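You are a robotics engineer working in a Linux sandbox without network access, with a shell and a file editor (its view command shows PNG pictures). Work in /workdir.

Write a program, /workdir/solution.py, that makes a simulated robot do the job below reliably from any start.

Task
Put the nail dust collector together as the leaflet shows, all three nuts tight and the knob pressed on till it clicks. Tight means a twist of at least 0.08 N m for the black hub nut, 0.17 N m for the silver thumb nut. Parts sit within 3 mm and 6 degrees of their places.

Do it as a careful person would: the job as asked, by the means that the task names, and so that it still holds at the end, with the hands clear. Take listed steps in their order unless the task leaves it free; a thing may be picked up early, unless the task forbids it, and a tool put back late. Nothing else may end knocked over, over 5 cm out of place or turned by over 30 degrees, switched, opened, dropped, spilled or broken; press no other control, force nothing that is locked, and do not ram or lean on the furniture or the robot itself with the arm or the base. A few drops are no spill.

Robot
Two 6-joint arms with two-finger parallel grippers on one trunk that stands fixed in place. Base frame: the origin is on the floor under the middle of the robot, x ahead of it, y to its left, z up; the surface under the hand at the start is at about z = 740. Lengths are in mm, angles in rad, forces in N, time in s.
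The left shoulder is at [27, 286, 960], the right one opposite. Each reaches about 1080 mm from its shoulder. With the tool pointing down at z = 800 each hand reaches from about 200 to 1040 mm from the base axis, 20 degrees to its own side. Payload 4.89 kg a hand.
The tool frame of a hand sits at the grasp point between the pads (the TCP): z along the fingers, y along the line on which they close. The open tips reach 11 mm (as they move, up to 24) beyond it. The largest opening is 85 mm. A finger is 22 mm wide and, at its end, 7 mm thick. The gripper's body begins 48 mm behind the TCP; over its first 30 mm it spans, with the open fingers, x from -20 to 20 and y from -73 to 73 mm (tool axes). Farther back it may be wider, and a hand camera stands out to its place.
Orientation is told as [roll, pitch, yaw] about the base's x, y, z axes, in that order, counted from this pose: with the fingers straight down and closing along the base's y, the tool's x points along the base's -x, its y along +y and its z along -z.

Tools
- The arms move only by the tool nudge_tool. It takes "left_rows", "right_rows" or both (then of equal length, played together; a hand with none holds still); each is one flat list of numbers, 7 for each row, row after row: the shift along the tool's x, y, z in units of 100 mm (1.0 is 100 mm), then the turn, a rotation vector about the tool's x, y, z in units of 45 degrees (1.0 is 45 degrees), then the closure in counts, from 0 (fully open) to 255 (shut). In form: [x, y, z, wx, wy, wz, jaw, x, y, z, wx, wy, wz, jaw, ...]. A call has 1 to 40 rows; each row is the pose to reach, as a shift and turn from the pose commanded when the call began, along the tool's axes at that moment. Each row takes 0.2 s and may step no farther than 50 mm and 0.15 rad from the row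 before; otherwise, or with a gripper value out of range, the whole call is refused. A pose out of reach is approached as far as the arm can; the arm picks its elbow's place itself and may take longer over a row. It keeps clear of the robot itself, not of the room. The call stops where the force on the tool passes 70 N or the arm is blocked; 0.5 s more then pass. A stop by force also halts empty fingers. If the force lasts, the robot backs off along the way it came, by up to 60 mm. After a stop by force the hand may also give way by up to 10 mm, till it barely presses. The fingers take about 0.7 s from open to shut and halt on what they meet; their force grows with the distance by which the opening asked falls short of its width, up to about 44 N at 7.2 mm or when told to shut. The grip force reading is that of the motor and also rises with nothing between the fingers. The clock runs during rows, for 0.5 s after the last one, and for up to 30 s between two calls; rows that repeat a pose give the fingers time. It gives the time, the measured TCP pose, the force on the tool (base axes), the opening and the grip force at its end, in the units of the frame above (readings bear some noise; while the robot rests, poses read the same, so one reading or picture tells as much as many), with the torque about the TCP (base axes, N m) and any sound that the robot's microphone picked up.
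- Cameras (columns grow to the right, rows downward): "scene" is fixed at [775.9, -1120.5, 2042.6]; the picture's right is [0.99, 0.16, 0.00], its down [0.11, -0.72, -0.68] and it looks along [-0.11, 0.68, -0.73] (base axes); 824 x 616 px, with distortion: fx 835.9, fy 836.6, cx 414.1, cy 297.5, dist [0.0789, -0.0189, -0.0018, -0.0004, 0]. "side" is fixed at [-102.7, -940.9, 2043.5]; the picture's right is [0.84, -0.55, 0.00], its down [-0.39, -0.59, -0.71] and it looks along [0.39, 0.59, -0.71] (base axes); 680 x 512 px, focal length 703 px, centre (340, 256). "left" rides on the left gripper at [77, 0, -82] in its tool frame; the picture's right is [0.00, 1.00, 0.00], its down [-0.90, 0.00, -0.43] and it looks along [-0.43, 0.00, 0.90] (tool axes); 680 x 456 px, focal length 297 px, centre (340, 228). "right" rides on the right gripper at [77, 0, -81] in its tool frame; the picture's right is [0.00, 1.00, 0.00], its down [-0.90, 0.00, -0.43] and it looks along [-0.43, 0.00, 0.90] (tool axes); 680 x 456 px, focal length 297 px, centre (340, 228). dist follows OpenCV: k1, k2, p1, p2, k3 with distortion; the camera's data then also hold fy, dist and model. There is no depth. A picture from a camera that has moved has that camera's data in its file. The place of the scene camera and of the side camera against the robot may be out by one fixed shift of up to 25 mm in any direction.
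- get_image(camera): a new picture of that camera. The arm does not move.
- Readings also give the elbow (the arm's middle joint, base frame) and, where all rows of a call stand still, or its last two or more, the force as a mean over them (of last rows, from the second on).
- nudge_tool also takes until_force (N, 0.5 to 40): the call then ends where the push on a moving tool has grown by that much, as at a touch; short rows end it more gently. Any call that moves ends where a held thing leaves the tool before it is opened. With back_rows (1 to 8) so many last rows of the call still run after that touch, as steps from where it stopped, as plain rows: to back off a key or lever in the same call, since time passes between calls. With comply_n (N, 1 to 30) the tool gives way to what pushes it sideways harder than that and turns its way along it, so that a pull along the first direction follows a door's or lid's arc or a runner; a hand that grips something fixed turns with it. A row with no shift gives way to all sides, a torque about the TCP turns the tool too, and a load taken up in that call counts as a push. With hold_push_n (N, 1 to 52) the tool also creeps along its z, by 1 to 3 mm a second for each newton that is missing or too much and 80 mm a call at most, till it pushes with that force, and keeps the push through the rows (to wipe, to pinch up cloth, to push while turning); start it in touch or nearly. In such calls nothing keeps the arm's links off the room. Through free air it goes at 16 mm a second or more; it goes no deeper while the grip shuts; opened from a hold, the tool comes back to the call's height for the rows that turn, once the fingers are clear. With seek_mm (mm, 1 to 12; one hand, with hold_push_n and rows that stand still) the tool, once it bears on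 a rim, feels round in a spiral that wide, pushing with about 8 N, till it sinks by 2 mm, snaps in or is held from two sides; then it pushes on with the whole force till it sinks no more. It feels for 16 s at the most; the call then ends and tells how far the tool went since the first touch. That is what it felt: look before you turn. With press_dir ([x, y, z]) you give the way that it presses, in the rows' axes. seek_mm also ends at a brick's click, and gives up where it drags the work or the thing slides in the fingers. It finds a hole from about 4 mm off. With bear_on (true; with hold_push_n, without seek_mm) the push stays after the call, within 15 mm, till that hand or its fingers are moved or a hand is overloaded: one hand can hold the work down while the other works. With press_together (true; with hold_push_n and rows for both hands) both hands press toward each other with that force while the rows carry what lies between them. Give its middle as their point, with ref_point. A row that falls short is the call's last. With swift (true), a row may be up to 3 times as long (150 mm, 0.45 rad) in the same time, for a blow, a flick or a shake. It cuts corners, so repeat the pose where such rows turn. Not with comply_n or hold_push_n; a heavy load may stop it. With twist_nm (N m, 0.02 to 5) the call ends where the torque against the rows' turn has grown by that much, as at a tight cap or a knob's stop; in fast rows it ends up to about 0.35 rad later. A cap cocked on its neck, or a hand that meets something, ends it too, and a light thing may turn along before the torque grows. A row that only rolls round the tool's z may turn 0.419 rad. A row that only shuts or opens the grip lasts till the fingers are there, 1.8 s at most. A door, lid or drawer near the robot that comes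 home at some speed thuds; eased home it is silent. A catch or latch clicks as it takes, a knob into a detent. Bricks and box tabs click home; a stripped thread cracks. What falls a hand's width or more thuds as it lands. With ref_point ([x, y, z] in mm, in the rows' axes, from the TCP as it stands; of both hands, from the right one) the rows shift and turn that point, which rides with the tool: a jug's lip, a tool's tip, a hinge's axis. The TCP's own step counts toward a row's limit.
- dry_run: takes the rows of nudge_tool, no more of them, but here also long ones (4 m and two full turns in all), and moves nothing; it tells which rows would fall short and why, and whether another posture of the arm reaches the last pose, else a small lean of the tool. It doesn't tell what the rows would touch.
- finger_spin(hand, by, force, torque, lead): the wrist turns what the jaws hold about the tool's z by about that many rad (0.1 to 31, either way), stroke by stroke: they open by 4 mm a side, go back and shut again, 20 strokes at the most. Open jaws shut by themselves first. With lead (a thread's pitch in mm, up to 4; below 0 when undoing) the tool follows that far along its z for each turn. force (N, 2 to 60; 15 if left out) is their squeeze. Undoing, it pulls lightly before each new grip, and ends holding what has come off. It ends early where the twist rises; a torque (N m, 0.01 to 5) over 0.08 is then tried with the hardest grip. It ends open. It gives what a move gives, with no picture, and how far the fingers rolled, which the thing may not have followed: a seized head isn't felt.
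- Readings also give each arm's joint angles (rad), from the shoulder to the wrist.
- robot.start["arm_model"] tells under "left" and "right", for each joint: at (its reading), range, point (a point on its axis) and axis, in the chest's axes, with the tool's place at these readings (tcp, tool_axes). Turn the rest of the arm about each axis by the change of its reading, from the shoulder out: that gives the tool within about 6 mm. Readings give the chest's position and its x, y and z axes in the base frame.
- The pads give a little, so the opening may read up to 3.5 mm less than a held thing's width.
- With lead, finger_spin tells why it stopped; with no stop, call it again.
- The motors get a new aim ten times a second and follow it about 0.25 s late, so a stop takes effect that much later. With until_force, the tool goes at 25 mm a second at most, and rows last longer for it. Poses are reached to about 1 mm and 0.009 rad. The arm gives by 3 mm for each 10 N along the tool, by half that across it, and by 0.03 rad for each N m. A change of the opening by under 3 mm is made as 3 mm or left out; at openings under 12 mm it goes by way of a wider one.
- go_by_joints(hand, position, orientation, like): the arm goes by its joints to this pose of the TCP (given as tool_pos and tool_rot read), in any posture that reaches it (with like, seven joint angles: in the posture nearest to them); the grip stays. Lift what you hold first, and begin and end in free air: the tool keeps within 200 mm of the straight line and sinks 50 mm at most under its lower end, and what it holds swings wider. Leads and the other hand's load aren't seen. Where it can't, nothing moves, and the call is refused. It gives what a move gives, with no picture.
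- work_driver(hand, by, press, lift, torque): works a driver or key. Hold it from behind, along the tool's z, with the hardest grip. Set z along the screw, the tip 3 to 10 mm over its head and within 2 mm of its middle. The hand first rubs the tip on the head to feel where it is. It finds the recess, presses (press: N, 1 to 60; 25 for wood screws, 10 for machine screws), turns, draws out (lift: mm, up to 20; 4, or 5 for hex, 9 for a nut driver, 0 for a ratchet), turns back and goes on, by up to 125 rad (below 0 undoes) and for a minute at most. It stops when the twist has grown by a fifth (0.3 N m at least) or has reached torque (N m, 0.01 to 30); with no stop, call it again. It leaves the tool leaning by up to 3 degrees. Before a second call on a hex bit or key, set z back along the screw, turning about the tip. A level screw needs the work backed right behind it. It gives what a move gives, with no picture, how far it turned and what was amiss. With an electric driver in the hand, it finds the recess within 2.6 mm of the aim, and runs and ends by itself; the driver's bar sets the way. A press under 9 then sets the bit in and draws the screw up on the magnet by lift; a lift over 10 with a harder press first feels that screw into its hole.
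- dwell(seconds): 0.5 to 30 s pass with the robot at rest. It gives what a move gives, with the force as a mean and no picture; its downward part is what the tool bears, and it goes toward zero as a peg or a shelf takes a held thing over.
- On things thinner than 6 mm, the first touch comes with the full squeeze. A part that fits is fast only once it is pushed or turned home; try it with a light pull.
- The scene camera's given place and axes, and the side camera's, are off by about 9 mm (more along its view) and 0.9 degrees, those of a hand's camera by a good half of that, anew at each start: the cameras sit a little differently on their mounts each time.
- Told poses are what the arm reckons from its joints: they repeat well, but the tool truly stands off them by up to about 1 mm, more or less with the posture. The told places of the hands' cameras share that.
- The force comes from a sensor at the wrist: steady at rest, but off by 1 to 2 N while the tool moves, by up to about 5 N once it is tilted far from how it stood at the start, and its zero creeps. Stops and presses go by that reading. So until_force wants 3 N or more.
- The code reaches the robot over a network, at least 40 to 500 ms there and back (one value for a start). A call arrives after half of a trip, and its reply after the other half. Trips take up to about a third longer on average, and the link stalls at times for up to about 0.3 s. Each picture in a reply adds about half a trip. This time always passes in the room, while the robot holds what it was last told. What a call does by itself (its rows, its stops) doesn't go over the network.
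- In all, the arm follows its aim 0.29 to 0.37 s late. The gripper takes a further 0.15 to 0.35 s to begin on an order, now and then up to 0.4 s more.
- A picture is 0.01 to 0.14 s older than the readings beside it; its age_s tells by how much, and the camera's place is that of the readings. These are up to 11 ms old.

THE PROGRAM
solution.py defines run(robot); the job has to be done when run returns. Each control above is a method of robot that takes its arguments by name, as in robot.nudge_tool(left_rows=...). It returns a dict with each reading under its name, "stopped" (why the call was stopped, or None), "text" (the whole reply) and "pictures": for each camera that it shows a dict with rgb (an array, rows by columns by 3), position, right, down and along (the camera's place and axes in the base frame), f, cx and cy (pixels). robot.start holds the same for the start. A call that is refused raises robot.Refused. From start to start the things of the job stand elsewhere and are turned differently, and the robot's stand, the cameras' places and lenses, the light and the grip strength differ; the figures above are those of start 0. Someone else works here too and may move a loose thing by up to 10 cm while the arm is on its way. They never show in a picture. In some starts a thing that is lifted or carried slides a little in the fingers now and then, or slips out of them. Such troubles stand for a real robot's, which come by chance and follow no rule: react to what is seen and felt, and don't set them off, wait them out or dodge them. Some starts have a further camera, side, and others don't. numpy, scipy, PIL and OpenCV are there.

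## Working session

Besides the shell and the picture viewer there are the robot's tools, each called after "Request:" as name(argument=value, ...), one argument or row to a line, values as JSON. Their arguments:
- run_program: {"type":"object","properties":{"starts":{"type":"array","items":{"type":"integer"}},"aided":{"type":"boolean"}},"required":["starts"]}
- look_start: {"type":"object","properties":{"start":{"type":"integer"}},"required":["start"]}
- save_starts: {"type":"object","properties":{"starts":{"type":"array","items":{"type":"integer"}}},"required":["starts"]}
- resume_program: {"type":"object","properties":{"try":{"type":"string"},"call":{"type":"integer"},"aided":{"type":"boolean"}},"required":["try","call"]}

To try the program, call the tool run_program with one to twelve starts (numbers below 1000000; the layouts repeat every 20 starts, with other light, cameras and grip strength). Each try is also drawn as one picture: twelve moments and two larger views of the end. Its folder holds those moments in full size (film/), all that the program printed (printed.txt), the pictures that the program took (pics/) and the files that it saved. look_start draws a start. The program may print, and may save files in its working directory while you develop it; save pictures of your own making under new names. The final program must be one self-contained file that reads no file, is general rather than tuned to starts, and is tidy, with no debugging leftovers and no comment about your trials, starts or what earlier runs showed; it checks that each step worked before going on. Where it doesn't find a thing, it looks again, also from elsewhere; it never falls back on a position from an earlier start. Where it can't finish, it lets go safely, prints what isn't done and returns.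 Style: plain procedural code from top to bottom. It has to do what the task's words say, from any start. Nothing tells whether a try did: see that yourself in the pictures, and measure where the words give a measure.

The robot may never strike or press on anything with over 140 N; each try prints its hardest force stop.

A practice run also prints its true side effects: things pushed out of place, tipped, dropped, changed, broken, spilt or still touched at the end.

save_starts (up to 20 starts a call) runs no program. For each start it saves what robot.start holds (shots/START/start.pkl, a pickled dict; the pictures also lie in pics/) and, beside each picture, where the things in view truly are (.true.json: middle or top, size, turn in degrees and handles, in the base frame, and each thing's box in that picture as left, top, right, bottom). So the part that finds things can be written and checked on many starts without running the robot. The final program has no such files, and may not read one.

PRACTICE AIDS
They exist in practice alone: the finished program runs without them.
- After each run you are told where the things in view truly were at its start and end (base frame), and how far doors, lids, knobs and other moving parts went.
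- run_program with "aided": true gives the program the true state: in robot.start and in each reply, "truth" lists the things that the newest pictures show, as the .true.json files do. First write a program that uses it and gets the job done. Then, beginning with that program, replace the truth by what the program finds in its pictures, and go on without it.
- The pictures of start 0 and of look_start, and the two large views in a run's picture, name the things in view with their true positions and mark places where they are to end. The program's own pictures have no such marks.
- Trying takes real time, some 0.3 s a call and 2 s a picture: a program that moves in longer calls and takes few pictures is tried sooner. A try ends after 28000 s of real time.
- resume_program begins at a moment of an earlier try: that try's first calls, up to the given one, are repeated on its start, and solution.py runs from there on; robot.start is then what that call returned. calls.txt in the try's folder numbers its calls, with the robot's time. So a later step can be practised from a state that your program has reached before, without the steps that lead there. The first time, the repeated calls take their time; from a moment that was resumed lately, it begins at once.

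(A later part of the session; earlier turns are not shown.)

```bash
cd /workdir && sed -n 340,660p dev/a_core.py
```

```text
def square(half, z, spacing, shade=0):
    return rectangle(-half, half, -half, half, z, spacing, shade)


def circle(radius, z, count, shade=0, x=0.0, y=0.0):
    angle = np.arange(count) * 2 * np.pi / count
    zero = np.zeros(count)
    return np.c_[x + radius * np.cos(angle), y + radius * np.sin(angle), zero + z, -np.sin(angle), np.cos(angle), zero, zero + shade]


def flanks(radius, z0, z1, eye, spacing, shade=0, x=0.0, y=0.0):
    """The two lines at which an upright cylinder turns away from the eye."""
    bearing = np.arctan2(eye[1] - y, eye[0] - x)
    distance = np.hypot(eye[0] - x, eye[1] - y)
    if distance < 1.5 * radius:
        return np.zeros((0, 7))
    spread = np.arccos(radius / distance)
    a, b = [(x + radius * np.cos(t), y + radius * np.sin(t)) for t in (bearing + spread, bearing - spread)]
    return np.vstack([line((*a, z0), (*a, z1), spacing, shade, 1.0), line((*b, z1), (*b, z0), spacing, shade, 1.0)])


def box_edges(x, y, z0, z1, spacing, shade=0):
    """The twelve edges of a box, each in both directions."""
    corners = box_corners(-x, x, -y, y, z0, z1)
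    return np.vstack([line(a, b, spacing, shade, 0) for a in corners for b in corners if np.count_nonzero(a - b) == 1])


def rounded(core, radius, eye):
    """The outline of the body that lies within this radius of a box."""
    points, tangents = core[:, :3], core[:, 3:6]
    across = np.cross(tangents, eye - points)
    distance = np.maximum(np.linalg.norm(across, axis=1, keepdims=True), radius)
    normals = (across * np.sqrt(distance ** 2 - radius ** 2) + np.cross(across, tangents) * radius) / distance ** 2
    outermost = (normals * (points - points.mean(0)) > -1e-6).all(1)
    return np.c_[points + radius * normals, core[:, 3:]][outermost]


def faces_eye(edges, eye):
    towards = eye - edges[:, :3]
    return towards[:, 0] * edges[:, 4] - towards[:, 1] * edges[:, 3] > 0


def near(edges, eye):
    return edges[faces_eye(edges, eye)]


def far(edges, eye):
    return edges[~faces_eye(edges, eye)]


def in_the_open(points, eye, boxes):
    """Which points lie behind none of the boxes."""
    ray = (eye - points)[:, None]
    ray[np.abs(ray) < 1e-9] = 1e-9
    boxes = np.array(boxes, float)
    low, high = (boxes[:, 0::2] + 0.5 - points[:, None]) / ray, (boxes[:, 1::2] - 0.5 - points[:, None]) / ray
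    return (np.maximum(low, high).min(2) < np.maximum(np.minimum(low, high).max(2), 0)).all(1)


def unhidden(edges, eye, boxes):
    return edges[in_the_open(edges[:, :3], eye, boxes)] if boxes else edges


def behind_disc(edges, eye, radius, z):
    share = (z - edges[:, 2]) / (eye[2] - edges[:, 2])
    crossing = edges[:, :2] + share[:, None] * (eye[:2] - edges[:, :2])
    return (share > 1e-6) & (share < 1) & (np.hypot(*crossing.T) < radius)


def walls(outer, inner, top):
    """The four boxes between two rectangles."""
    return [(outer[0], inner[0], *outer[2:], -50, top), (inner[1], outer[1], *outer[2:], -50, top),
            (*outer[:2], outer[2], inner[2], -50, top), (*outer[:2], inner[3], outer[3], -50, top)]


RIM = 53.0
OUTLINE = (-94.3, 94.3, -125.5, 71.1)
WELL = 60.5
RECESS = (-85.3, 36.8, -118.5, -77.1)
STUD_X = 78.7
STUD_TOP = 88.0
STEM = (66.5, -98.0)
STEM_TOP = 63.0
FILTER_FLOOR = 54.0
GRILLE_FLOOR = 74.0
WALLS = walls((*OUTLINE[:2], RECESS[3], OUTLINE[3]), (-WELL, WELL) * 2, RIM)
DECK = walls((*OUTLINE[:3], -WELL), RECESS, RIM) + [(*OUTLINE[:3], -WELL, -50, 47)]
BODY = [*WALLS, *DECK, (*OUTLINE, -50, 8), *walls((-26.2, 26.2) * 2, (-20.8, 20.8) * 2, 13),
        (STEM[0] - 4, STEM[0] + 4, STEM[1] - 4, STEM[1] + 4, -50, STEM_TOP), *[(x - 4, x + 4, -4, 4, -50, STUD_TOP) for x in (-STUD_X, STUD_X)]]


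def fitted(name):
    return any(seat.part.name == name for seat in job.taken)


def fitted_bulk(above=0.0):
    """Boxes round the fitted parts that reach over this height."""
    return [box for seat in job.taken for box in seat.bulk if box[5] > above]


def solids(above=0.0):
    return BODY + fitted_bulk(above)


def clear_of_housing(points, eye):
    """Which of these base-frame points the housing does not hide."""
    to_housing = inverse(job.housing)
    return in_the_open(apply(to_housing, points), apply(to_housing, eye), WALLS + DECK + fitted_bulk(RIM))


def housing_edges(eye):
    edges = [rectangle(*OUTLINE, RIM, 7, 1, 5), square(WELL, RIM, 7, -1), rectangle(*RECESS, RIM, 7, -1)]
    if not fitted("motor"):
        edges += [far(square(26.2, 13, 4, -1), eye), near(square(26.2, 8.5, 4, -1), eye),
                  near(square(20.8, 13, 4, 1), eye), far(square(20.8, 8.3, 4, 1), eye)]
    for x in (-STUD_X, STUD_X):
        edges.append(flanks(3, 78, STUD_TOP - 1, eye, 1, 0, x) if fitted("filter") else flanks(3, RIM + 1, 76, eye, 3, -1, x))
    if fitted("grille") and not fitted("knob"):
        edges += [flanks(3, RIM, STEM_TOP - 1, eye, 0.5, 0, *STEM), near(circle(3, RIM, 24, -1, *STEM), eye)]
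    return unhidden(np.vstack(edges), eye, WALLS + fitted_bulk())


def assembly_edges(eye):
    """The housing with whatever covers it."""
    for name, model, z in (("grille", grille_edges, GRILLE_FLOOR), ("filter", filter_edges, FILTER_FLOOR)):
        if fitted(name):
            lid = model(eye - UP * z) + [0, 0, z, 0, 0, 0, 0]
            return np.vstack([housing_edges(eye), unhidden(lid, eye, fitted_bulk(80))])
    return housing_edges(eye)


def motor_edges(eye):
    corners = [line((x, y, 0), (x, y, 14), 3) for x in (-19.8, 19.8) for y in (-19.8, 19.8)] * int(eye[2] < 0.5 * np.hypot(*eye[:2]))
    edges = np.vstack([square(19.85, 13.8, 2.5), square(20, 0.3, 4), flanks(3, 15, 40, eye, 2), *corners])
    return unhidden(edges, eye, [(-20, 20, -20, 20, 0.1, 14)])


def hub_edges(eye):
    return np.vstack([circle(14.5, 16, 36), circle(3.15, 16, 20, -1)])


def blade(heading):
    """The outline of one of the fan's swept blades."""
    corners = [(18, 0.03, 2), (29, 0.13, 2), (41, 0.225, 1.8), (52.4, 0.3, 1.6), (52.4, 0.535, 3.5), (52.4, 0.77, 5.5),
               (52.4, 1.0, 7.4), (41, 0.92, 7.5), (29, 0.84, 7.5), (18, 0.77, 7.6)]
    points = [(radius * np.cos(heading + angle), radius * np.sin(heading + angle), z) for radius, angle, z in corners]
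    return np.vstack([line(a, b, 6, 0, 3) for a, b in zip(points, points[1:])])


BLADES = np.vstack([blade(k * 2 * np.pi / 7) for k in range(7)])


def fan_edges(eye):
    return unhidden(np.vstack([hub_edges(eye), BLADES]), eye, [(-13, 13, -13, 13, 0, 16)])


def nut_edges(eye, radius, height, shade):
    """A knurled head with a hole, on a narrower collar."""
    top = circle(radius - 0.9, height, 40)
    lower, collar = circle(radius - 0.2, 4.2, 30, shade * np.sign(eye[2] - 4.2)), circle(8.0, 0, 24, shade * np.sign(eye[2]))
    sides = [flanks(radius - 0.2, 4, height - 1, eye, 1.5, shade)]
    if eye[2] > height:
        collar = near(collar, eye)
        rim = circle(radius - 0.3, height - 0.6, 40, shade)
        edges = [near(top, eye), far(rim, eye), circle(3.15, height, 20, -1), near(lower, eye),
                 collar[~behind_disc(collar, eye, radius + 0.3, 4.2)]]
    elif eye[2] < 0:
        edges = [near(top, eye), circle(3.85, 0, 20, 1), circle(8.15, 0, 24), far(lower[~behind_disc(lower, eye, 8.4, 0)], eye)]
    else:
        edges = [near(top, eye), near(lower, eye), near(collar, eye)]
    return np.vstack(edges + sides)


def hub_nut_edges(eye):
    return nut_edges(eye, 11.0, 13.0, -1)


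def thumb_nut_edges(eye):
    return nut_edges(eye, 12.4, 14.0, 0)


def knob_edges(eye):
    top, bottom = circle(12.1, 17, 40), circle(13.1, 0.2, 40)
    rim = circle(12.8, 16.5, 40)
    if eye[2] > 17:
        return np.vstack([near(top, eye), far(rim, eye), near(bottom, eye), flanks(13.2, 0, 16, eye, 1.5)])
    return np.vstack([near(top, eye), bottom if eye[2] < 0 else near(bottom, eye), flanks(13.2, 0, 16, eye, 1.5)])


def filter_edges(eye):
    return np.vstack([far(rectangle(-92, 92, -67, 67, 20, 5, -1), eye), near(rectangle(-92, 92, -67, 67, 0, 7, -1), eye),
                      near(rectangle(-92, 92, -67, 67, 20, 7), eye),
                      rectangle(6, 64.7, -61, 61, 20, 6), rectangle(-64.7, -6, -61, 61, 20, 6),
                      circle(3.7, 20, 16, -1, -STUD_X), circle(3.7, 20, 16, -1, STUD_X)])


def grille_edges(eye):
    return np.vstack([rectangle(-92, 92, -67, 67, 2.5, 4), rectangle(-5, 5, -18, 18, 18, 3, 0, 1.5),
                      circle(3.7, 2.5, 16, 0, -STUD_X), circle(3.7, 2.5, 16, 0, STUD_X)])


PLATE_CORE = box_edges(58.1, 17.8, 1.7, 7.3, 4, -1)
CUSHION_CORE = box_edges(49.8, 9.5, 16, 23.4, 3)
CUSHION = [(-57, 57, -17, 17, 8.5, 31), (-52, 52, -19.8, 19.8, 14, 25), (-60, 60, -12, 12, 14, 25)]


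def pad_edges(eye):
    """A rounded cushion on a black plate."""
    return np.vstack([unhidden(rounded(PLATE_CORE, 1.7, eye), eye, CUSHION),
                      unhidden(rounded(CUSHION_CORE, 10, eye), eye, [(-60, 60, -19.7, 19.7, 0, 9)])])


# ---------------------------------------------------------------- fitting models to pictures

def seen_edges(model, frame, view):
    """The model's samples in the picture: base-frame points, pixels, outward normals and shades."""
    edges = model(apply(inverse(frame), view_camera(view)[:3, 3]))
    points = apply(frame, edges[:, :3])
    pixels = project(view, points)
    tangent = project(view, apply(frame, edges[:, :3] + 0.1 * edges[:, 3:6])) - pixels
    normals = np.c_[-tangent[:, 1], tangent[:, 0]] / (np.linalg.norm(tangent, axis=1)[:, None] + 1e-12)
    keep = in_sight(view, pixels)
    return points[keep], pixels[keep], normals[keep], edges[keep, 6]


def find_edges(view, pixels, normals, shades, span):
    """Offset along its normal, and contrast, of the best edge near each pixel."""
    offsets = np.arange(-span - 1, span + 1.01, 0.5)
    across = pixels[:, None] + offsets[None, :, None] * normals[:, None]
    along = np.c_[normals[:, 1], -normals[:, 0]][:, None]
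    profile = sum(sample(view.rgb, across + k * along) for k in (-1, 0, 1)) / 3
    change = profile[:, 2:] - profile[:, :-2]
    contrast = np.linalg.norm(change, axis=2) * (change.sum(2) * shades[:, None] <= 0)
    before, middle, after = contrast[:, :-2], contrast[:, 1:-1], contrast[:, 2:]
    merit = np.sqrt(middle) * ((middle >= before) & (middle > after)) * np.exp(-0.7 * (offsets[2:-2] / span) ** 2)
    pick = np.arange(len(pixels)), merit.argmax(1)
    fraction = 0.25 * (before[pick] - after[pick]) / np.minimum(before[pick] - 2 * middle[pick] + after[pick], -1e-6)
    return offsets[2:-2][pick[1]] + np.clip(fraction, -0.5, 0.5), middle[pick] * (merit[pick] > 0)


def fit(model, guess, views, loose, spans=(4, 3, 2, 1.5, 1.5), mount=False):
    """Moves a model onto the edges in the views.

    loose: how far the guess may be out along x, y, z (mm) and about them (rad).  With mount, the
    camera's seat on its hand is solved for as well.  Gives the pose and the share of edges found.
    """
    arm = arms[views[0].hand]
    frame, support = guess.copy(), 0.0
    stiffness = 1 / np.r_[loose, [8.0] * 3, [0.02] * 3][:12 if mount else 6]
    for span in spans:
        slopes, offsets, weights, total = [], [], [], 0
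        for view in views:
            camera, samples = view_camera(view), seen_edges(model, frame, view)
            total += len(samples[0])
            if model not in (housing_edges, assembly_edges):
                keep = clear_of_housing(samples[0], camera[:3, 3])
                samples = [values[keep] for values in samples]
            points, pixels, normals, shades = samples
            if len(points) < 4:
                continue
            offset, contrast = find_edges(view, pixels, normals, shades, span)
            local = apply(inverse(camera), points)
            slope = np.c_[normals, -np.sum(normals * local[:, :2], 1) / local[:, 2]] * view.focal / local[:, 2:]
            outer = slope @ camera[:3, :3].T
            slopes.append(np.c_[outer, np.cross(points - frame[:3, 3], outer), -slope, np.cross(slope, local)][:, :len(stiffness)])
            offsets.append(offset)
            weights.append(np.clip((contrast - 2.5) / 8, 0, 1))
        if sum(map(len, offsets)) < 12:
            return guess.copy(), 0.0
        slopes, offsets, weights = np.vstack(slopes), np.concatenate(offsets), np.concatenate(weights)
        drift = np.r_[frame[:3, 3] - guess[:3, 3], turn_of(frame[:3, :3] @ guess[:3, :3].T), arm.mount[:3, 3], turn_of(arm.mount)]
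        change = np.zeros(len(stiffness))
        for scale in (span / 2, span / 3, span / 4, span / 4):
            robust = weights / (1 + ((offsets - slopes @ change) / scale) ** 2)
            change = np.linalg.solve(slopes.T @ (slopes * robust[:, None]) + np.diag(stiffness ** 2),
                                     slopes.T @ (robust * offsets) - stiffness ** 2 * drift[:len(stiffness)])
        frame = pose(frame[:3, 3] + change[:3], turn(change[3:6]) @ frame[:3, :3])
        if mount:
            arm.mount = arm.mount @ pose(change[6:9], turn(change[9:]))
        support = float(np.sum((np.abs(offsets - slopes @ change) < 0.9) * np.minimum(1, 3 * weights)) / max(len(offsets), total / 2))
    return frame, support


def edge_field(view, blur):
    """For each pixel, the direction of the edge there as a doubled angle; short where the edge is faint."""
    if blur not in view.fields:
        dx, dy = (cv2.Sobel(view.rgb, cv2.CV_32F, *order) / 8 for order in ((1, 0), (0, 1)))
        xx, yy, xy = (dx * dx).sum(2), (dy * dy).sum(2), (dx * dy).sum(2)
        field = np.dstack([xx - yy, 2 * xy]) / (xx + yy + 5.0 ** 2)[..., None] * ~view.covered[..., None]
        view.fields[blur] = cv2.GaussianBlur(field.astype(np.float32), (0, 0), blur)
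    return view.fields[blur]


def patch(reach, step):
    """Level shifts that cover a disc."""
    ticks = np.arange(-(reach // step), reach // step + 1) * step
    return np.array([(x, y, 0.0) for x in ticks for y in ticks if np.hypot(x, y) <= reach])


def edge_scores(model, frame, views, shifts, blur, thin):
    """How well the model's edges run along those in the pictures, for each shift of this pose."""
    total, count = np.zeros(len(shifts)), 0
    for view in views:
        points, _, normals, _ = (values[::thin] for values in seen_edges(model, frame, view))
        if len(points):
            lens = np.array([[view.focal, 0, view.centre[0]], [0, view.focal, view.centre[1]], [0, 0, 1]])
            to_camera = inverse(view_camera(view))
            rays, moves = (np.float32(lens @ values.T) for values in (apply(to_camera, points), shifts @ to_camera[:3, :3].T))
            x, y, z = (ray + moved[:, None] for ray, moved in zip(rays, moves))
            z = np.maximum(z, 1)
            doubled = np.c_[normals[:, 0] ** 2 - normals[:, 1] ** 2, 2 * normals[:, 0] * normals[:, 1]]
            total += cv2.remap(edge_field(view, blur), x / z, y / z, cv2.INTER_LINEAR).reshape(len(shifts), -1) @ np.float32(doubled.ravel())
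            count += len(points)
    return total / (count + 20 / thin)


def slide(model, guesses, views, shifts, blur=1.0, thin=1):
    """Tries the model at each guess with each shift.  Gives the pose that matches best, and its score."""
    scores = np.array([edge_scores(model, frame, views, shifts, blur, thin) for frame in guesses])
    guess, shift = np.unravel_index(scores.argmax(), scores.shape)
    return (shifted(guesses[guess], shifts[shift]) if scores.max() > 0 else guesses[0]), scores.max()
```

```bash
cd /workdir && cat dev/b_find.py
```

```text
# ---------------------------------------------------------------- the parts
# colour: log(red / green), log(blue / green), their spread, and the range of log brightness against the table.
# size: radius of the whole part; face: height of what shows that colour, and its share of that circle.
# period: the turn after which the part looks the same, 0 for a round one.
# hull: points on the part's outside.
# width, top, depth: what the fingers take, how high that reaches, and how far down they go on it.

def define(name, edges, colour, size, face, period, hull=None, width=0.0, top=0.0, depth=0.0):
    return Record(name=name, edges=edges, colour=colour, size=size, face=face, period=period, hull=hull, width=width, top=top, depth=depth)


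def slab(x, y, *heights):
    return np.vstack([rectangle(-x, x, -y, y, z, 12, 0, 0)[:, :3] for z in heights])


def rings(*pairs):
    return np.vstack([circle(radius, z, 16)[:, :3] for radius, z in pairs])


BOARD_TOP = 8.0
WOOD = (0.2, -0.33, 0.08, -0.9, 2.0)
BOARD = (-0.15, 0.13, 0.07, -0.8, 2.0)
PLATE = (0.0, 0.0, 0.12, -9.0, -0.2)
HOUSING = define("housing", assembly_edges, (0.0, 0.0, 0.06, -0.2, 2.0), 135.0, (RIM, 0.75), 2 * np.pi)
MOTOR = define("motor", motor_edges, (0.0, 0.02, 0.06, -0.4, 2.0), 29.0, (14.0, 0.75), np.pi / 2,
               np.vstack([slab(20, 20, 0, 14), slab(2, 2, 41)]), 40.0, 14.0, 9.0)
FAN = define("fan", hub_edges, (-0.85, -0.07, 0.3, -1.0, 2.0), 53.0, (14.0, 0.65), 0.0,
             rings((15, 0), (52, 2), (52, 8), (15, 16)), 30.0, 16.0, 5.0)
HUB_NUT = define("hub nut", hub_nut_edges, (0.0, 0.0, 0.12, -9.0, -0.5), 12.0, (12.0, 0.8), 0.0,
                 rings((8, 0), (11, 4), (11, 13)), 22.0, 13.0, 8.0)
FILTER = define("filter", filter_edges, (0.0, 0.02, 0.07, -1.2, 0.0), 114.0, (20.0, 0.5), np.pi,
                slab(92, 67, 0, 20), 12.0, 20.0, 9.0)
GRILLE = define("grille", grille_edges, (0.18, -0.58, 0.09, -0.8, 2.0), 114.0, (3.0, 0.25), np.pi,
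                np.vstack([slab(92, 67, 0, 3), slab(5, 18, 18)]), 11.0, 18.0, 12.0)
THUMB_NUT = define("thumb nut", thumb_nut_edges, (0.04, -0.04, 0.085, -1.2, 2.0), 13.5, (13.0, 0.8), 0.0,
                   rings((8, 0), (12.3, 4), (12.3, 14)), 24.6, 14.0, 9.0)
KNOB = define("knob", knob_edges, (0.72, 0.33, 0.2, -1.6, 2.0), 15.0, (15.0, 0.9), 0.0,
              rings((13, 0), (13, 17)), 26.0, 17.0, 11.0)
PAD = define("pad", pad_edges, (0.2, 0.04, 0.07, -0.5, 2.0), 63.0, (28.0, 0.45), np.pi,
             slab(59.5, 19.5, 0, 33), 39.0, 33.0, 12.0)
# The fan is handled as a round part, but is sought by its blades.
WHOLE_FAN = Record(**dict(vars(FAN), edges=fan_edges, period=2 * np.pi / 7))
PALE = (MOTOR, THUMB_NUT)
BULKY = (FILTER, GRILLE, PAD)

LEVEL = (5, 5, 3, 1e-3, 1e-3, 0.1)
FREE = (4, 4, 4, 0.3, 0.3, 0.3)
IN_HAND = (1, 1, 1, 0.03, 0.03, 0.03)
GRID = 2.0
AREA = np.dstack(np.meshgrid(np.arange(330, 980, GRID), np.arange(-740, 800, GRID), indexing="ij"))


# ---------------------------------------------------------------- finding things

def likeness(view, colour):
    """For each pixel, from 0 to 1, how well it matches a colour.  The table's wood gives the white balance."""
    if colour in view.matches:
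        return view.matches[colour]
    red, blue, spread, darkest, brightest = colour
    arm, logs = arms[view.hand], np.log(view.rgb + 4)
    if arm.balance is None:
        shown = logs[~view.covered]
        warmth = shown[:, 0] - shown[:, 2]
        arm.balance = np.median(shown[warmth > np.percentile(warmth, 80) - 0.15], 0) - [WOOD[0], 0, WOOD[1]]
    levels = logs - (arm.balance + [red, 0, blue]).astype(np.float32)
    # A channel near white may be clipped, and truly brighter than it reads.
    levels = np.minimum(levels + 0.012 * np.clip(view.rgb - 238, 0, 10), levels.max(2, keepdims=True))
    green = levels[..., 1]
    match = np.exp(-((levels[..., 0] - green) ** 2 + (levels[..., 2] - green) ** 2) / (2 * spread ** 2))
    view.matches[colour] = match * np.clip(np.minimum(green - darkest, brightest - green) / 0.2 + 0.5, 0, 1)
    return view.matches[colour]


def bareness(view):
    """For each pixel, how well it matches the bare table or a bare parts board."""
    return np.maximum(likeness(view, WOOD), likeness(view, BOARD))


def level_pixels(view, z, grid=AREA):
    return project(view, np.dstack([grid, np.full(grid.shape[:2], z)]))


def disc_mean(values, seen, outer, inner=0.0):
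    """The mean of what is seen in a disc or ring round each grid point; less where little of it is seen."""
    ticks = np.arange(-(outer // GRID), outer // GRID + 1) * GRID
    radius = np.hypot(ticks[:, None], ticks)
    kernel = ((radius <= outer) & (radius >= inner)).astype(np.float32)
    total, count = (cv2.filter2D(x.astype(np.float32), -1, kernel, borderType=cv2.BORDER_CONSTANT) for x in (values * seen, seen))
    return total / np.maximum(count, 0.7 * kernel.sum())


def stand_out(part, view, image, pixels, strictness=1.0):
    """How much higher an image reads where the part would be than round it, for each point of a level grid."""
    seen, values = in_sight(view, pixels), sample(image, pixels)
    return (disc_mean(values, seen, 0.88 * part.size) - strictness * disc_mean(values, seen, part.size + 13, part.size + 4)) / part.face[1]


def beside_housing(view, image):
    """The image with the housing, and what is fitted to it, blanked out."""
    return image * ~cover(view, [apply(job.housing, box_corners(*OUTLINE, 0, 77 if fitted("filter") else RIM))], 5)


def tint(part, view):
    """For each pixel, how well it matches the part.  A pad that lies over shows its black plate."""
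    colour = likeness(view, part.colour)
    return np.maximum(colour, beside_housing(view, likeness(view, PLATE))) if part is PAD else colour


def peaks(score, places, spacing, count, least):
    """The places with the highest scores, and those scores."""
    found = []
    while len(found) < count and score.max() > least:
        place = places[np.unravel_index(score.argmax(), score.shape)]
        found.append((place, min(1.0, score.max())))
        score = score * (np.linalg.norm(places - place, axis=-1) > spacing)
    return found


def blobs(part, view, wanted):
    """The places on the table, among the wanted ones, where the part's colour stands out most."""
    pixels = level_pixels(view, job.table + BOARD_TOP / 2 + part.face[0])
    image = 1 - bareness(view) if part is HOUSING and fitted("filter") else likeness(view, part.colour)
    if part.size > 30:
        return peaks(wanted * stand_out(part, view, image, pixels), AREA, 1.2 * part.size, 2, 0.25)
    clearing = disc_mean(sample(bareness(view), pixels) > 0.2, in_sight(view, pixels), part.size + 16, part.size + 7)
    score = stand_out(part, view, beside_housing(view, image), pixels, 2.5).clip(0, 1.2) * np.clip(2 * clearing - 0.4, 0, 1)
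    return peaks(wanted * score, AREA, 1.2 * part.size, 4, 0.2)


def middle_of(part, frame):
    return apply(frame, (0, (OUTLINE[2] + OUTLINE[3]) / 2 if part is HOUSING else 0, part.top / 2))


def centred(part, middle, axes):
    return pose(middle, axes) @ pose((0, 0, -part.top / 2))


def spun(frame, angles, about):
    return [frame @ pose(about) @ flat((0, 0, 0), angle) @ pose(-about) for angle in angles]


def match_upright(part, place, view, reach):
    """The upright pose near this place that suits the picture best, and the share of its edges found."""
    middle = middle_of(part, np.eye(4)) * [1, 1, 0]
    step = 4.0 if part.size > 100 else 2.0
    angles = np.arange(0, part.period, 1.3 * step / part.size) if part.period else [0.0]
    frame, _ = slide(part.edges, spun(pose(place - middle), angles, middle), [view], patch(reach, step), step / 2)
    angles = np.arange(-2, 3) * 0.4 * step / part.size if part.period else [0.0]
    frame, _ = slide(part.edges, spun(frame, angles, middle), [view], patch(step, step / 3))
    return fit(part.edges, frame, [view], LEVEL)


def apart(place, other):
    return np.linalg.norm(np.asarray(place)[..., :2] - np.asarray(other)[:2], axis=-1)


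def sightings(part, view, wanted):
    """Poses at which this picture may show the part standing on the table, each with its merit."""
    found, floor = [], job.table + (0 if part is HOUSING else BOARD_TOP / 2)
    for place, colour in blobs(part, view, wanted):
        frame, support = match_upright(part, np.array([*place, floor]), view, 4 + part.size * (0.5 if part is GRILLE else 0.25))
        found.append((frame, colour * support))
    return found


def pad_attitudes(frame, wide):
    """The pad may have rolled to any side, and may lean along its length."""
    yaws = np.arctan2(frame[1, 0], frame[0, 0]) + (np.arange(28) * np.pi / 28 if wide else np.arange(-1, 2) * 0.06)
    pitches = np.arange(-5, 6) * 0.15 if wide else np.arange(-2, 3) * 0.07 - np.arcsin(np.clip(frame[2, 0], -1, 1))
    rolls = np.radians(np.arange(0, 360, 30 if wide else 15))
    return Rotation.from_euler("ZYX", [(yaw, pitch, roll) for yaw in yaws for pitch in pitches for roll in rolls]).as_matrix()


def attitudes(part, frame, wide):
    """The ways in which a part may lie, roughly at the heading of this pose."""
    if part is PAD:
        return pad_attitudes(frame, wide)
    if part.size < 30:
        tilts = [0, 22, 45, 68, 90, 108, 125, 158, 180]
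    else:
        tilts = [0, 8, 16, 24] + [33, 44] * wide + [55, 66, 77] * (wide and part is WHOLE_FAN)
    turns = np.array([-4, 0, 4]) if not wide else 7 * (np.arange(-8, 9) if part.size > 100 else np.arange(-3, 4))
    found = []
    for tilt in np.radians(tilts):
        count = max(1, int((26 if part.period else 15) * np.sin(tilt) + 3 * (0 < tilt < 3)))
        for bearing in np.arange(count) * 2 * np.pi / count:
            lean = turn(tilt * np.array([np.cos(bearing), np.sin(bearing), 0]))
            headings = yaw_of(frame) + turns / part.size if part.period and (part.size > 30 or tilt < 0.5) else [bearing]
            found += [lean @ turn(UP * heading) for heading in headings]
    return found


def depth_in(points, boxes):
    """How deep the deepest of these points lies in a box of the housing's frame; below 0, how far all stay clear."""
    local, boxes = apply(inverse(job.housing), points)[:, None], np.array(boxes)
    return np.minimum(local - boxes[:, 0::2], boxes[:, 1::2] - local).min(2).max()


def resting(part, frame):
    """From 0 to 1, how well the part can rest at this pose: neither sunk into something nor afloat."""
    points = apply(frame, part.hull)
    lowest = points[:, 2].min() - job.table
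    # Things can sink between the fan's blades, so only the higher bodies count as solid.
    sunk = max(depth_in(points, solids(30)), -lowest)
    afloat = min(-depth_in(points, solids()), lowest - BOARD_TOP)
    return max(0.75, 1 - 0.03 * max(0, afloat - 3)) / (1 + (max(0, sunk - 2) / 5) ** 2)


def tinted(part, frame, views):
    """Up to 1, whether the part's colour shows at this pose.  The pale parts take on that of what is round them."""
    middle, shown = middle_of(part, frame), [0.0]
    points = middle + 0.6 * (apply(frame, part.hull) - middle)
    for view in views:
        pixels = project(view, points)
        seen = in_sight(view, pixels) & clear_of_housing(points, view_camera(view)[:3, 3])
        shown += [*sample(tint(part, view), pixels[None])[0, seen]]
    return 1.0 if part in PALE else min(1.0, 0.4 + (1.2 if part.size < 30 else 5) * np.mean(shown))


def best_fit(part, starts, views, spans=(4, 3, 2, 1.5, 1.5)):
    """Fits the part from each of these poses.  Gives the likeliest pose and its merit."""
    fits = [fit(part.edges, start, views, FREE, spans) for start in starts]
    return max(((frame, support * resting(part, frame) * tinted(part, frame, views)) for frame, support in fits), key=lambda item: item[1])


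def match_any(part, guess, views):
    """The pose near a guess, at any lean, that suits pictures from several sides best, and its merit."""
    step = 1.7 if part.size < 30 else 2.5
    shifts = np.vstack([patch(12, step) + UP * step * k for k in range(-4, 5)])
    tries = [slide(part.edges, [centred(part, middle_of(part, guess), axes)], views, shifts, step, thin=2)
             for axes in attitudes(part, guess, False)]
    starts = [guess] + [frame for frame, _ in sorted(tries, key=lambda item: -item[1])[:25]]
    return best_fit(part, starts, views, (4, 3, 3, 2, 2, 1.5, 1.5))


def match_fallen(part, views, places, last, step):
    """Lets the part down at each of these places in each attitude.  Gives the pose that suits the pictures best, and its merit."""
    ticks, middle = np.arange(-300, 301, GRID), places.mean(0)
    relief = cv2.erode(terrain(middle + np.dstack(np.meshgrid(ticks, ticks))).astype(np.float32), np.ones((5, 5), np.uint8))
    levels = np.arange(0, 3 if terrain(places).all() and part in PALE else 14, 1.5 * step)
    tries = []
    for axes in attitudes(part, last, True):
        frame = centred(part, [*middle, job.table + 20 + terrain(places).mean()], axes)
        hull = apply(frame, part.hull)
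        under = sample(relief, (places[:, None] + hull[:, :2] - 2 * middle + 300) / GRID)
        shifts = np.c_[places - middle, (job.table + under - hull[:, 2]).max(1)]
        tries.append(slide(part.edges, [frame], views, np.vstack([shifts + UP * z for z in levels]), 0.8 * step, thin=1 if part is GRILLE else 2))
    starts = [frame for frame, _ in sorted(tries, key=lambda item: -item[1])[:25]]
    return best_fit(part, starts, views, (8, 6, 5) * (step > 3) + (4, 3, 3, 2, 2, 1.5, 1.5))


def terrain(places):
    """How high the housing and what is fitted to it stand over the table at these places."""
    local = (places - job.housing[:2, 3]) @ job.housing[:2, :2]
    return np.max([box[5] * within(local, box[:4]) for box in solids()], 0)


def within(points, box, margin=0.0):
    return ((points > np.array(box[0::2]) - margin) & (points < np.array(box[1::2]) + margin)).all(-1)


def over_open_well(place):
    return not fitted("filter") and within(apply(inverse(job.housing), place)[:2], (-WELL, WELL) * 2)


def at_a_fitted_nut(places):
    """Which places lie by a thumb nut that is on already."""
    nuts = [apart(places, apply(job.housing, seat.place)) < 14 for seat in job.taken if seat.part is THUMB_NUT]
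    return np.any(nuts + [np.zeros(places.shape[:-1], bool)], 0)


def lies_free(part, frame, views):
    """Whether bare table, a board or the housing lies round a pose, as it does not round a picture on the leaflet."""
    ring = circle(part.size + 12, job.table + BOARD_TOP / 2, 24, 0, *middle_of(part, frame)[:2])[None, :, :3]
    bare = [(sample(bareness(view), project(view, ring)) > 0.2) & in_sight(view, project(view, ring)) for view in views]
    return np.mean(np.any(bare + [terrain(ring[..., :2]) > 0], 0))


def hunt(part, views, last, hint):
    """Searches pictures from several sides for a part that may have fallen anywhere round its last pose, or at a hinted place.

    It shows by its colour or, where that is also the housing's, by its edges.  Gives its pose and a merit.
    """
    ticks = np.arange(-200, 201, GRID)
    grid = last[:2, 3] + np.dstack(np.meshgrid(ticks, ticks, indexing="ij"))
    heights, ground = np.arange(6, 110, 6.0), terrain(grid)
    over = heights[:, None, None] - ground - part.top / 2
    wanted = (over > -8) & (over < 12 + 0.6 * part.size) & (apart(grid, last[:3, 3]) < 180) & ~at_a_fitted_nut(grid)
    places = np.stack([np.dstack([grid, np.full(grid.shape[:2], job.table + z)]) for z in heights])
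    pale, score = part in PALE, 0
    for view in views:
        colour = tint(part, view)
        beside = beside_housing(view, colour) if pale else colour
        score += np.array([stand_out(part, view, colour if z > 40 else beside, project(view, level)) for z, level in zip(heights, places)])
    score *= wanted / len(views)
    spots = [spot for side in (ground > 0, ground == 0) for spot in peaks(score * side, places, 20, 3 if part.size < 30 else 1, 0.1)]
    regions = [(apart(grid, place) < 6 + part.size / 2) & (score.max(0) > 0.5 * merit * (part.size > 30)) for place, merit in spots]
    regions += [apart(grid, place) < 6 + part.size for place in (hint, last[:3, 3]) if part.size < 30]
    regions += [(ground > 0) & (apart(grid, apply(job.housing, (x, y, 0))) < 68) for x in (-47, 47) for y in (-76, 22) if pale]
    every = 1 if part.size < 30 else 2
    regions = [grid[::every, ::every][(region & wanted.any(0))[::every, ::every]] for region in regions]
    found = [match_fallen(part, views, region, last, every * GRID) for region in regions if len(region)]
    for frame, merit in found: trace(f"hunt credit {credit(part, frame, views):.2f}", frame, merit)
    return max(((frame, merit * credit(part, frame, views)) for frame, merit in found), key=lambda item: item[1], default=(last, 0.0))


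def credit(part, frame, views):
    """From 0 to 1, how far a match at this pose is to be believed."""
    middle = middle_of(part, frame)
    misses = sum(apart(tool[:3, 3], middle) < 30 for tool in job.misses)
    pale_on_pale = part in PALE and terrain(middle[:2]) > 0
    return min(1.0, 0.45 + 0.7 * lies_free(part, frame, views)) * 0.92 ** misses * (0.78 if pale_on_pale else 1) * ~at_a_fitted_nut(middle)
```

```bash
cd /workdir && cat dev/c_look.py
```

```text
# ---------------------------------------------------------------- looking about

VIEWPOINTS = [("left", 600, 330), ("right", 600, -150), ("right", 640, -290), ("left", 640, 190), ("right", 440, -20),
              ("left", 440, 400), ("right", 460, -480), ("left", 620, 480), ("right", 660, -480)]
EVERYWHERE = np.ones(AREA.shape[:2], bool)


def vantage(hand, point, height, yaw, pitch):
    """The pose, this high over the table, from which the camera looks at a point, as nearly as the arm can."""
    axes, z = tool_axes(yaw, pitch), job.table + height
    camera, along = axes @ CAMERA_PLACE, axes @ CAMERA_AXES[:, 2]
    return within_reach(hand, pose(point - camera + along * (z + camera[2] - point[2]) / along[2], axes))


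def look_from(hand, tool):
    travel(hand, tool, gap=OPEN)
    return look(hand)


def look_down_on(hand, place, height=CLEAR + 12):
    """Two pictures between which only the wrist turns: they fix a place against the wrist's own axis."""
    if over_open_well(place):
        # Only from over its middle is all of the well's floor in sight.
        place = job.housing[:3, 3]
    yaws = sorted((-1.0, 1.0), key=lambda yaw: abs(yaw - yaw_of(arms[hand].aim)))
    return [look_from(hand, within_reach(hand, pose([*place[:2], job.table + height], tool_axes(yaw)))) for yaw in yaws]


def survey(hand, x, y):
    call_on(hand)
    job.surveys[hand, x, y] = look_from(hand, within_reach(hand, pose([x, y, job.table + 260], tool_axes(0, 0.15))))
    return job.surveys[hand, x, y]


def find_housing():
    """Looks for the housing all over the table.  Tells whether it was found."""
    for viewpoint in VIEWPOINTS:
        view = survey(*viewpoint)
        for frame, merit in sightings(HOUSING, view, EVERYWHERE):
            if merit > (0.45 if fitted("filter") else 0.55):
                job.housing = at_height(frame, job.table)
                return True
    return False


def follow_housing(views):
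    """Measures the housing anew near where it was.  Gives its pose in these pictures, or raises HousingMoved."""
    moved, _ = slide(assembly_edges, spun(job.housing, (-0.02, 0, 0.02), np.zeros(3)), views, patch(6, 1.0))
    frame, support = max((fit(assembly_edges, start, views, LEVEL) for start in (job.housing, moved)), key=lambda item: item[1])
    trace("housing", frame, support)
    if support < (0.36 if fitted("filter") else 0.5):
        raise HousingMoved
    if fitted("filter"):
        frame, _ = fit(housing_edges, frame, views, (1, 1, 1, 1e-3, 1e-3, 0.01), (2, 1.5, 1.5))
        trace("housing alone", frame, _)
    job.housing = flat([*frame[:2, 3], job.table], yaw_of(frame))
    return frame


def calibrate(hand):
    """Finds how the hand's camera really sits, from four pictures of the bare housing.  Gives the table's height."""
    call_on(hand)
    arm, middle = arms[hand], middle_of(HOUSING, job.housing) + UP * RIM
    views, slopes, offsets = [], [np.diag([0.05] * 3 + [0.3] * 3)], [np.zeros(6)]
    for yaw, pitch, height in ((1.9, 0.1, 150), (0.5, -0.45, 160), (-0.2, 0.2, 140), (-1.3, 0.1, 150)):
        views.append(look_from(hand, vantage(hand, middle, height, -arm.side * yaw, pitch)))
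        tool = told_pose(hand)
        slopes.append(np.c_[tool[:3, :3], np.eye(3)])
        offsets.append(views[-1].told[:3, 3] - apply(tool, CAMERA_PLACE))
    errors = np.linalg.lstsq(np.vstack(slopes), np.concatenate(offsets), rcond=None)[0]
    arm.aim = shifted(arm.aim, errors[3:] - arm.bias)
    arm.camera_place, arm.bias, arm.mount = CAMERA_PLACE + errors[:3], errors[3:], np.eye(4)

    corners, seen = box_corners(*OUTLINE, 13, RIM), []
    for view in views:
        frame, _ = slide(housing_edges, spun(job.housing, np.arange(-2, 3) * 0.02, np.zeros(3)), [view], patch(28, 2.0))
        frame, _ = fit(housing_edges, frame, [view], (8, 8, 8, 0.02, 0.02, 0.03), (8, 6, 5, 4, 3, 2, 1.5))
        seen.append(project(view, apply(frame, corners)))

    def misses(x):
        arm.mount = pose(x[:3], turn(x[3:6]))
        points = apply(job.housing @ flat([x[6], x[7], 0], x[8]), corners)
        return np.r_[np.ravel([project(view, points) - pixels for view, pixels in zip(views, seen)]), x[:3] / 8, x[3:6] / 0.02]

    x = least_squares(misses, np.zeros(9), loss="soft_l1").x
    arm.mount = pose(x[:3], turn(x[3:6]))
    frame, support = fit(housing_edges, job.housing @ flat([x[6], x[7], 0], x[8]), views, LEVEL, mount=True)
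    trace("calibrated " + hand, frame, support)
    if support < 0.8:
        arm.mount = np.eye(4)
        return None
    job.housing = flat([*frame[:2, 3], job.table], yaw_of(frame))
    return frame[2, 3]


def prepare():
    """Finds the housing and sets both cameras right."""
    if not find_housing():
        raise Trouble("the housing was not found")
    for viewpoint in VIEWPOINTS[:2]:
        if viewpoint not in job.surveys:
            survey(*viewpoint)
    heights = {}
    for hand in ["left", "right"] * 3:
        if heights.get(hand) is None:
            heights[hand] = calibrate(hand)
            if heights[hand] is None:
                find_housing()
    if None in heights.values():
        raise Trouble("the cameras could not be set by the housing")
    job.table = float(np.mean(list(heights.values())))
    job.housing = at_height(job.housing, job.table)


def side_views(hand, part, frame):
    """Two slanting pictures of a part, from the sides where the housing hides least of it."""
    middle = middle_of(part, frame)
    points = middle + box_corners(-9, 9, -9, 9, -4, 4)
    tools = [vantage(hand, middle, max(CLEAR + 18, middle[2] - job.table + 60), yaw, -0.3) for yaw in (-1.2, -2.1, -0.4, 1.2, 2.1, 0.4)]
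    seen = [clear_of_housing(points, apply(tool, CAMERA_PLACE)).sum() for tool in tools]
    pair = max(((i, k) for i in range(3) for k in range(3, 6)), key=lambda pair: seen[pair[0]] + seen[pair[1]])
    return [look_from(hand, tools[i]) for i in sorted(pair, key=lambda i: abs(yaw_of(tools[i]) - yaw_of(arms[hand].aim)))]


def examine(hand, part, seats, last, fallen):
    """Looks closely for the part round this pose.  Gives its pose and the pictures, or None."""
    call_on(hand)
    place = last[:3, 3]
    views = [look_from(hand, vantage(hand, np.array([*place[:2], job.table + 20]), 160, 0, -0.1))]
    found = sightings(part, views[0], (apart(AREA, place) < 140) & (terrain(AREA) == 0))
    for f, m in found: trace("sighting", f, m)
    guess, merit = max(found, key=lambda item: item[1] - 0.001 * apart(item[0][:3, 3], place), default=(last, 0))
    if fallen:
        views += look_down_on(hand, place, 200 if part.size > 100 else CLEAR + 12)
        guess, merit = best_fit(part, [guess, last, *(seat_pose(seat, seat.rest) for seat in seats)], views)
        trace("first fit", guess, merit)
        if merit < 0.72 or credit(part, guess, views) < 0.7:
            guess, merit = hunt(part, views, last, guess[:3, 3])
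    if merit < (0.35 if fallen else 0.15) or not reaches(hand, guess[:3, 3]):
        return None
    if not fallen or part.size > 100 or apart(guess[:3, 3], place) > 10:
        top = apply(guess, part.hull)[:, 2].max() - job.table
        views = views[:1] + look_down_on(hand, guess[:3, 3], max(CLEAR + 12, top + 20))
    frame, merit = match_any(part, guess, views)
    trace("three views", frame, merit)
    floor = min((job.table, job.table + BOARD_TOP), key=lambda z: abs(frame[2, 3] - z))
    if merit < 0.68 or tilt_of(frame) > slack(part) or abs(frame[2, 3] - floor) > 2:
        views += side_views(hand, part, frame if merit > 0.45 else guess)
        frame, merit = match_any(part, frame if merit > 0.45 else guess, views)
        trace("five views", frame, merit)
        if merit < 0.6 and part.size < 100:
            again = match_fallen(part, views, middle_of(part, frame)[:2] + patch(16, GRID)[:, :2], frame, GRID)
            trace("again", *again)
            frame, merit = max((frame, merit), again, key=lambda item: item[1])
    if merit * credit(part, frame, views) < 0.45:
        return None
    if tilt_of(frame) < slack(part):
        frame, _ = fit(part.edges, flat(frame[:3, 3], yaw_of(frame)), views[1:3], (3, 3, 1, 1e-3, 1e-3, 0.05), (2, 1.5, 1.5))
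        trace("level", frame, _)
        frame = flat([*frame[:2, 3], floor if abs(frame[2, 3] - floor) < 2.5 else frame[2, 3]], yaw_of(frame))
    return frame, views


def slack(part):
    """The lean under which a part counts as standing upright."""
    return 0.03 if part.size > 100 else 0.06 if part.period else 0.13


def hand_for(place, seats):
    """The hand for a part at this place: one that also reaches a seat of it, if there is one."""
    hands = sorted(arms, key=lambda hand: (not reaches(hand, place), not reachable(hand, seats), apart(place, arms[hand].shoulder)))
    return hands[0]


def reachable(hand, seats):
    """The seats that this hand reaches, the farthest first."""
    places = {id(seat): apply(job.housing, seat.place) for seat in seats}
    return sorted((seat for seat in seats if reaches(hand, places[id(seat)])), key=lambda seat: -places[id(seat)][0])


def leads(part):
    """Poses round which the part may be, likeliest first, each with whether it may have fallen there.

    Surveys at hand come first, then new ones.  Doubtful sightings are followed only in a second round.
    """
    if job.left_at is not None:
        yield job.left_at, True
    viewpoints = sorted(VIEWPOINTS, key=lambda point: (abs(point[2]) > 350, (point[0] == "left") != (part.size > 100)))
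    for least in (0.42 if part in PALE else 0.22, 0.18):
        for viewpoint in [None] + viewpoints:
            wanted, views = terrain(AREA) == 0, [survey(*viewpoint)] if viewpoint else list(job.surveys.values())
            for place in [] if viewpoint else job.emptied:
                wanted &= apart(AREA, place) > 20
            guesses = sorted((item for view in views for item in sightings(part, view, wanted)), key=lambda item: -item[1])
            for guess, merit in guesses[:2]: trace("guess", guess, merit)
            yield from [(guess, False) for guess, merit in guesses[:2] if merit > least]
            if viewpoint == viewpoints[4]:
                yield flat(middle_of(HOUSING, job.housing), yaw_of(job.housing)), True


def find(part, seats):
    """Gives the hand that is to take the part, the part's pose, and close pictures of it."""
    for guess, fallen in leads(part):
        place = guess[:3, 3]
        hand = hand_for(place, seats)
        if sum(apart(place, other) < 20 for other in job.dead_ends) < 2 + fallen and (fallen or reaches(hand, place - [40, 0, 0])):
            job.dead_ends.append(place)
            found = examine(hand, part, seats, guess, fallen)
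            if found:
                job.dead_ends.pop()
                return (hand, *found)
    raise Lost(f"the {part.name} was not found")
```

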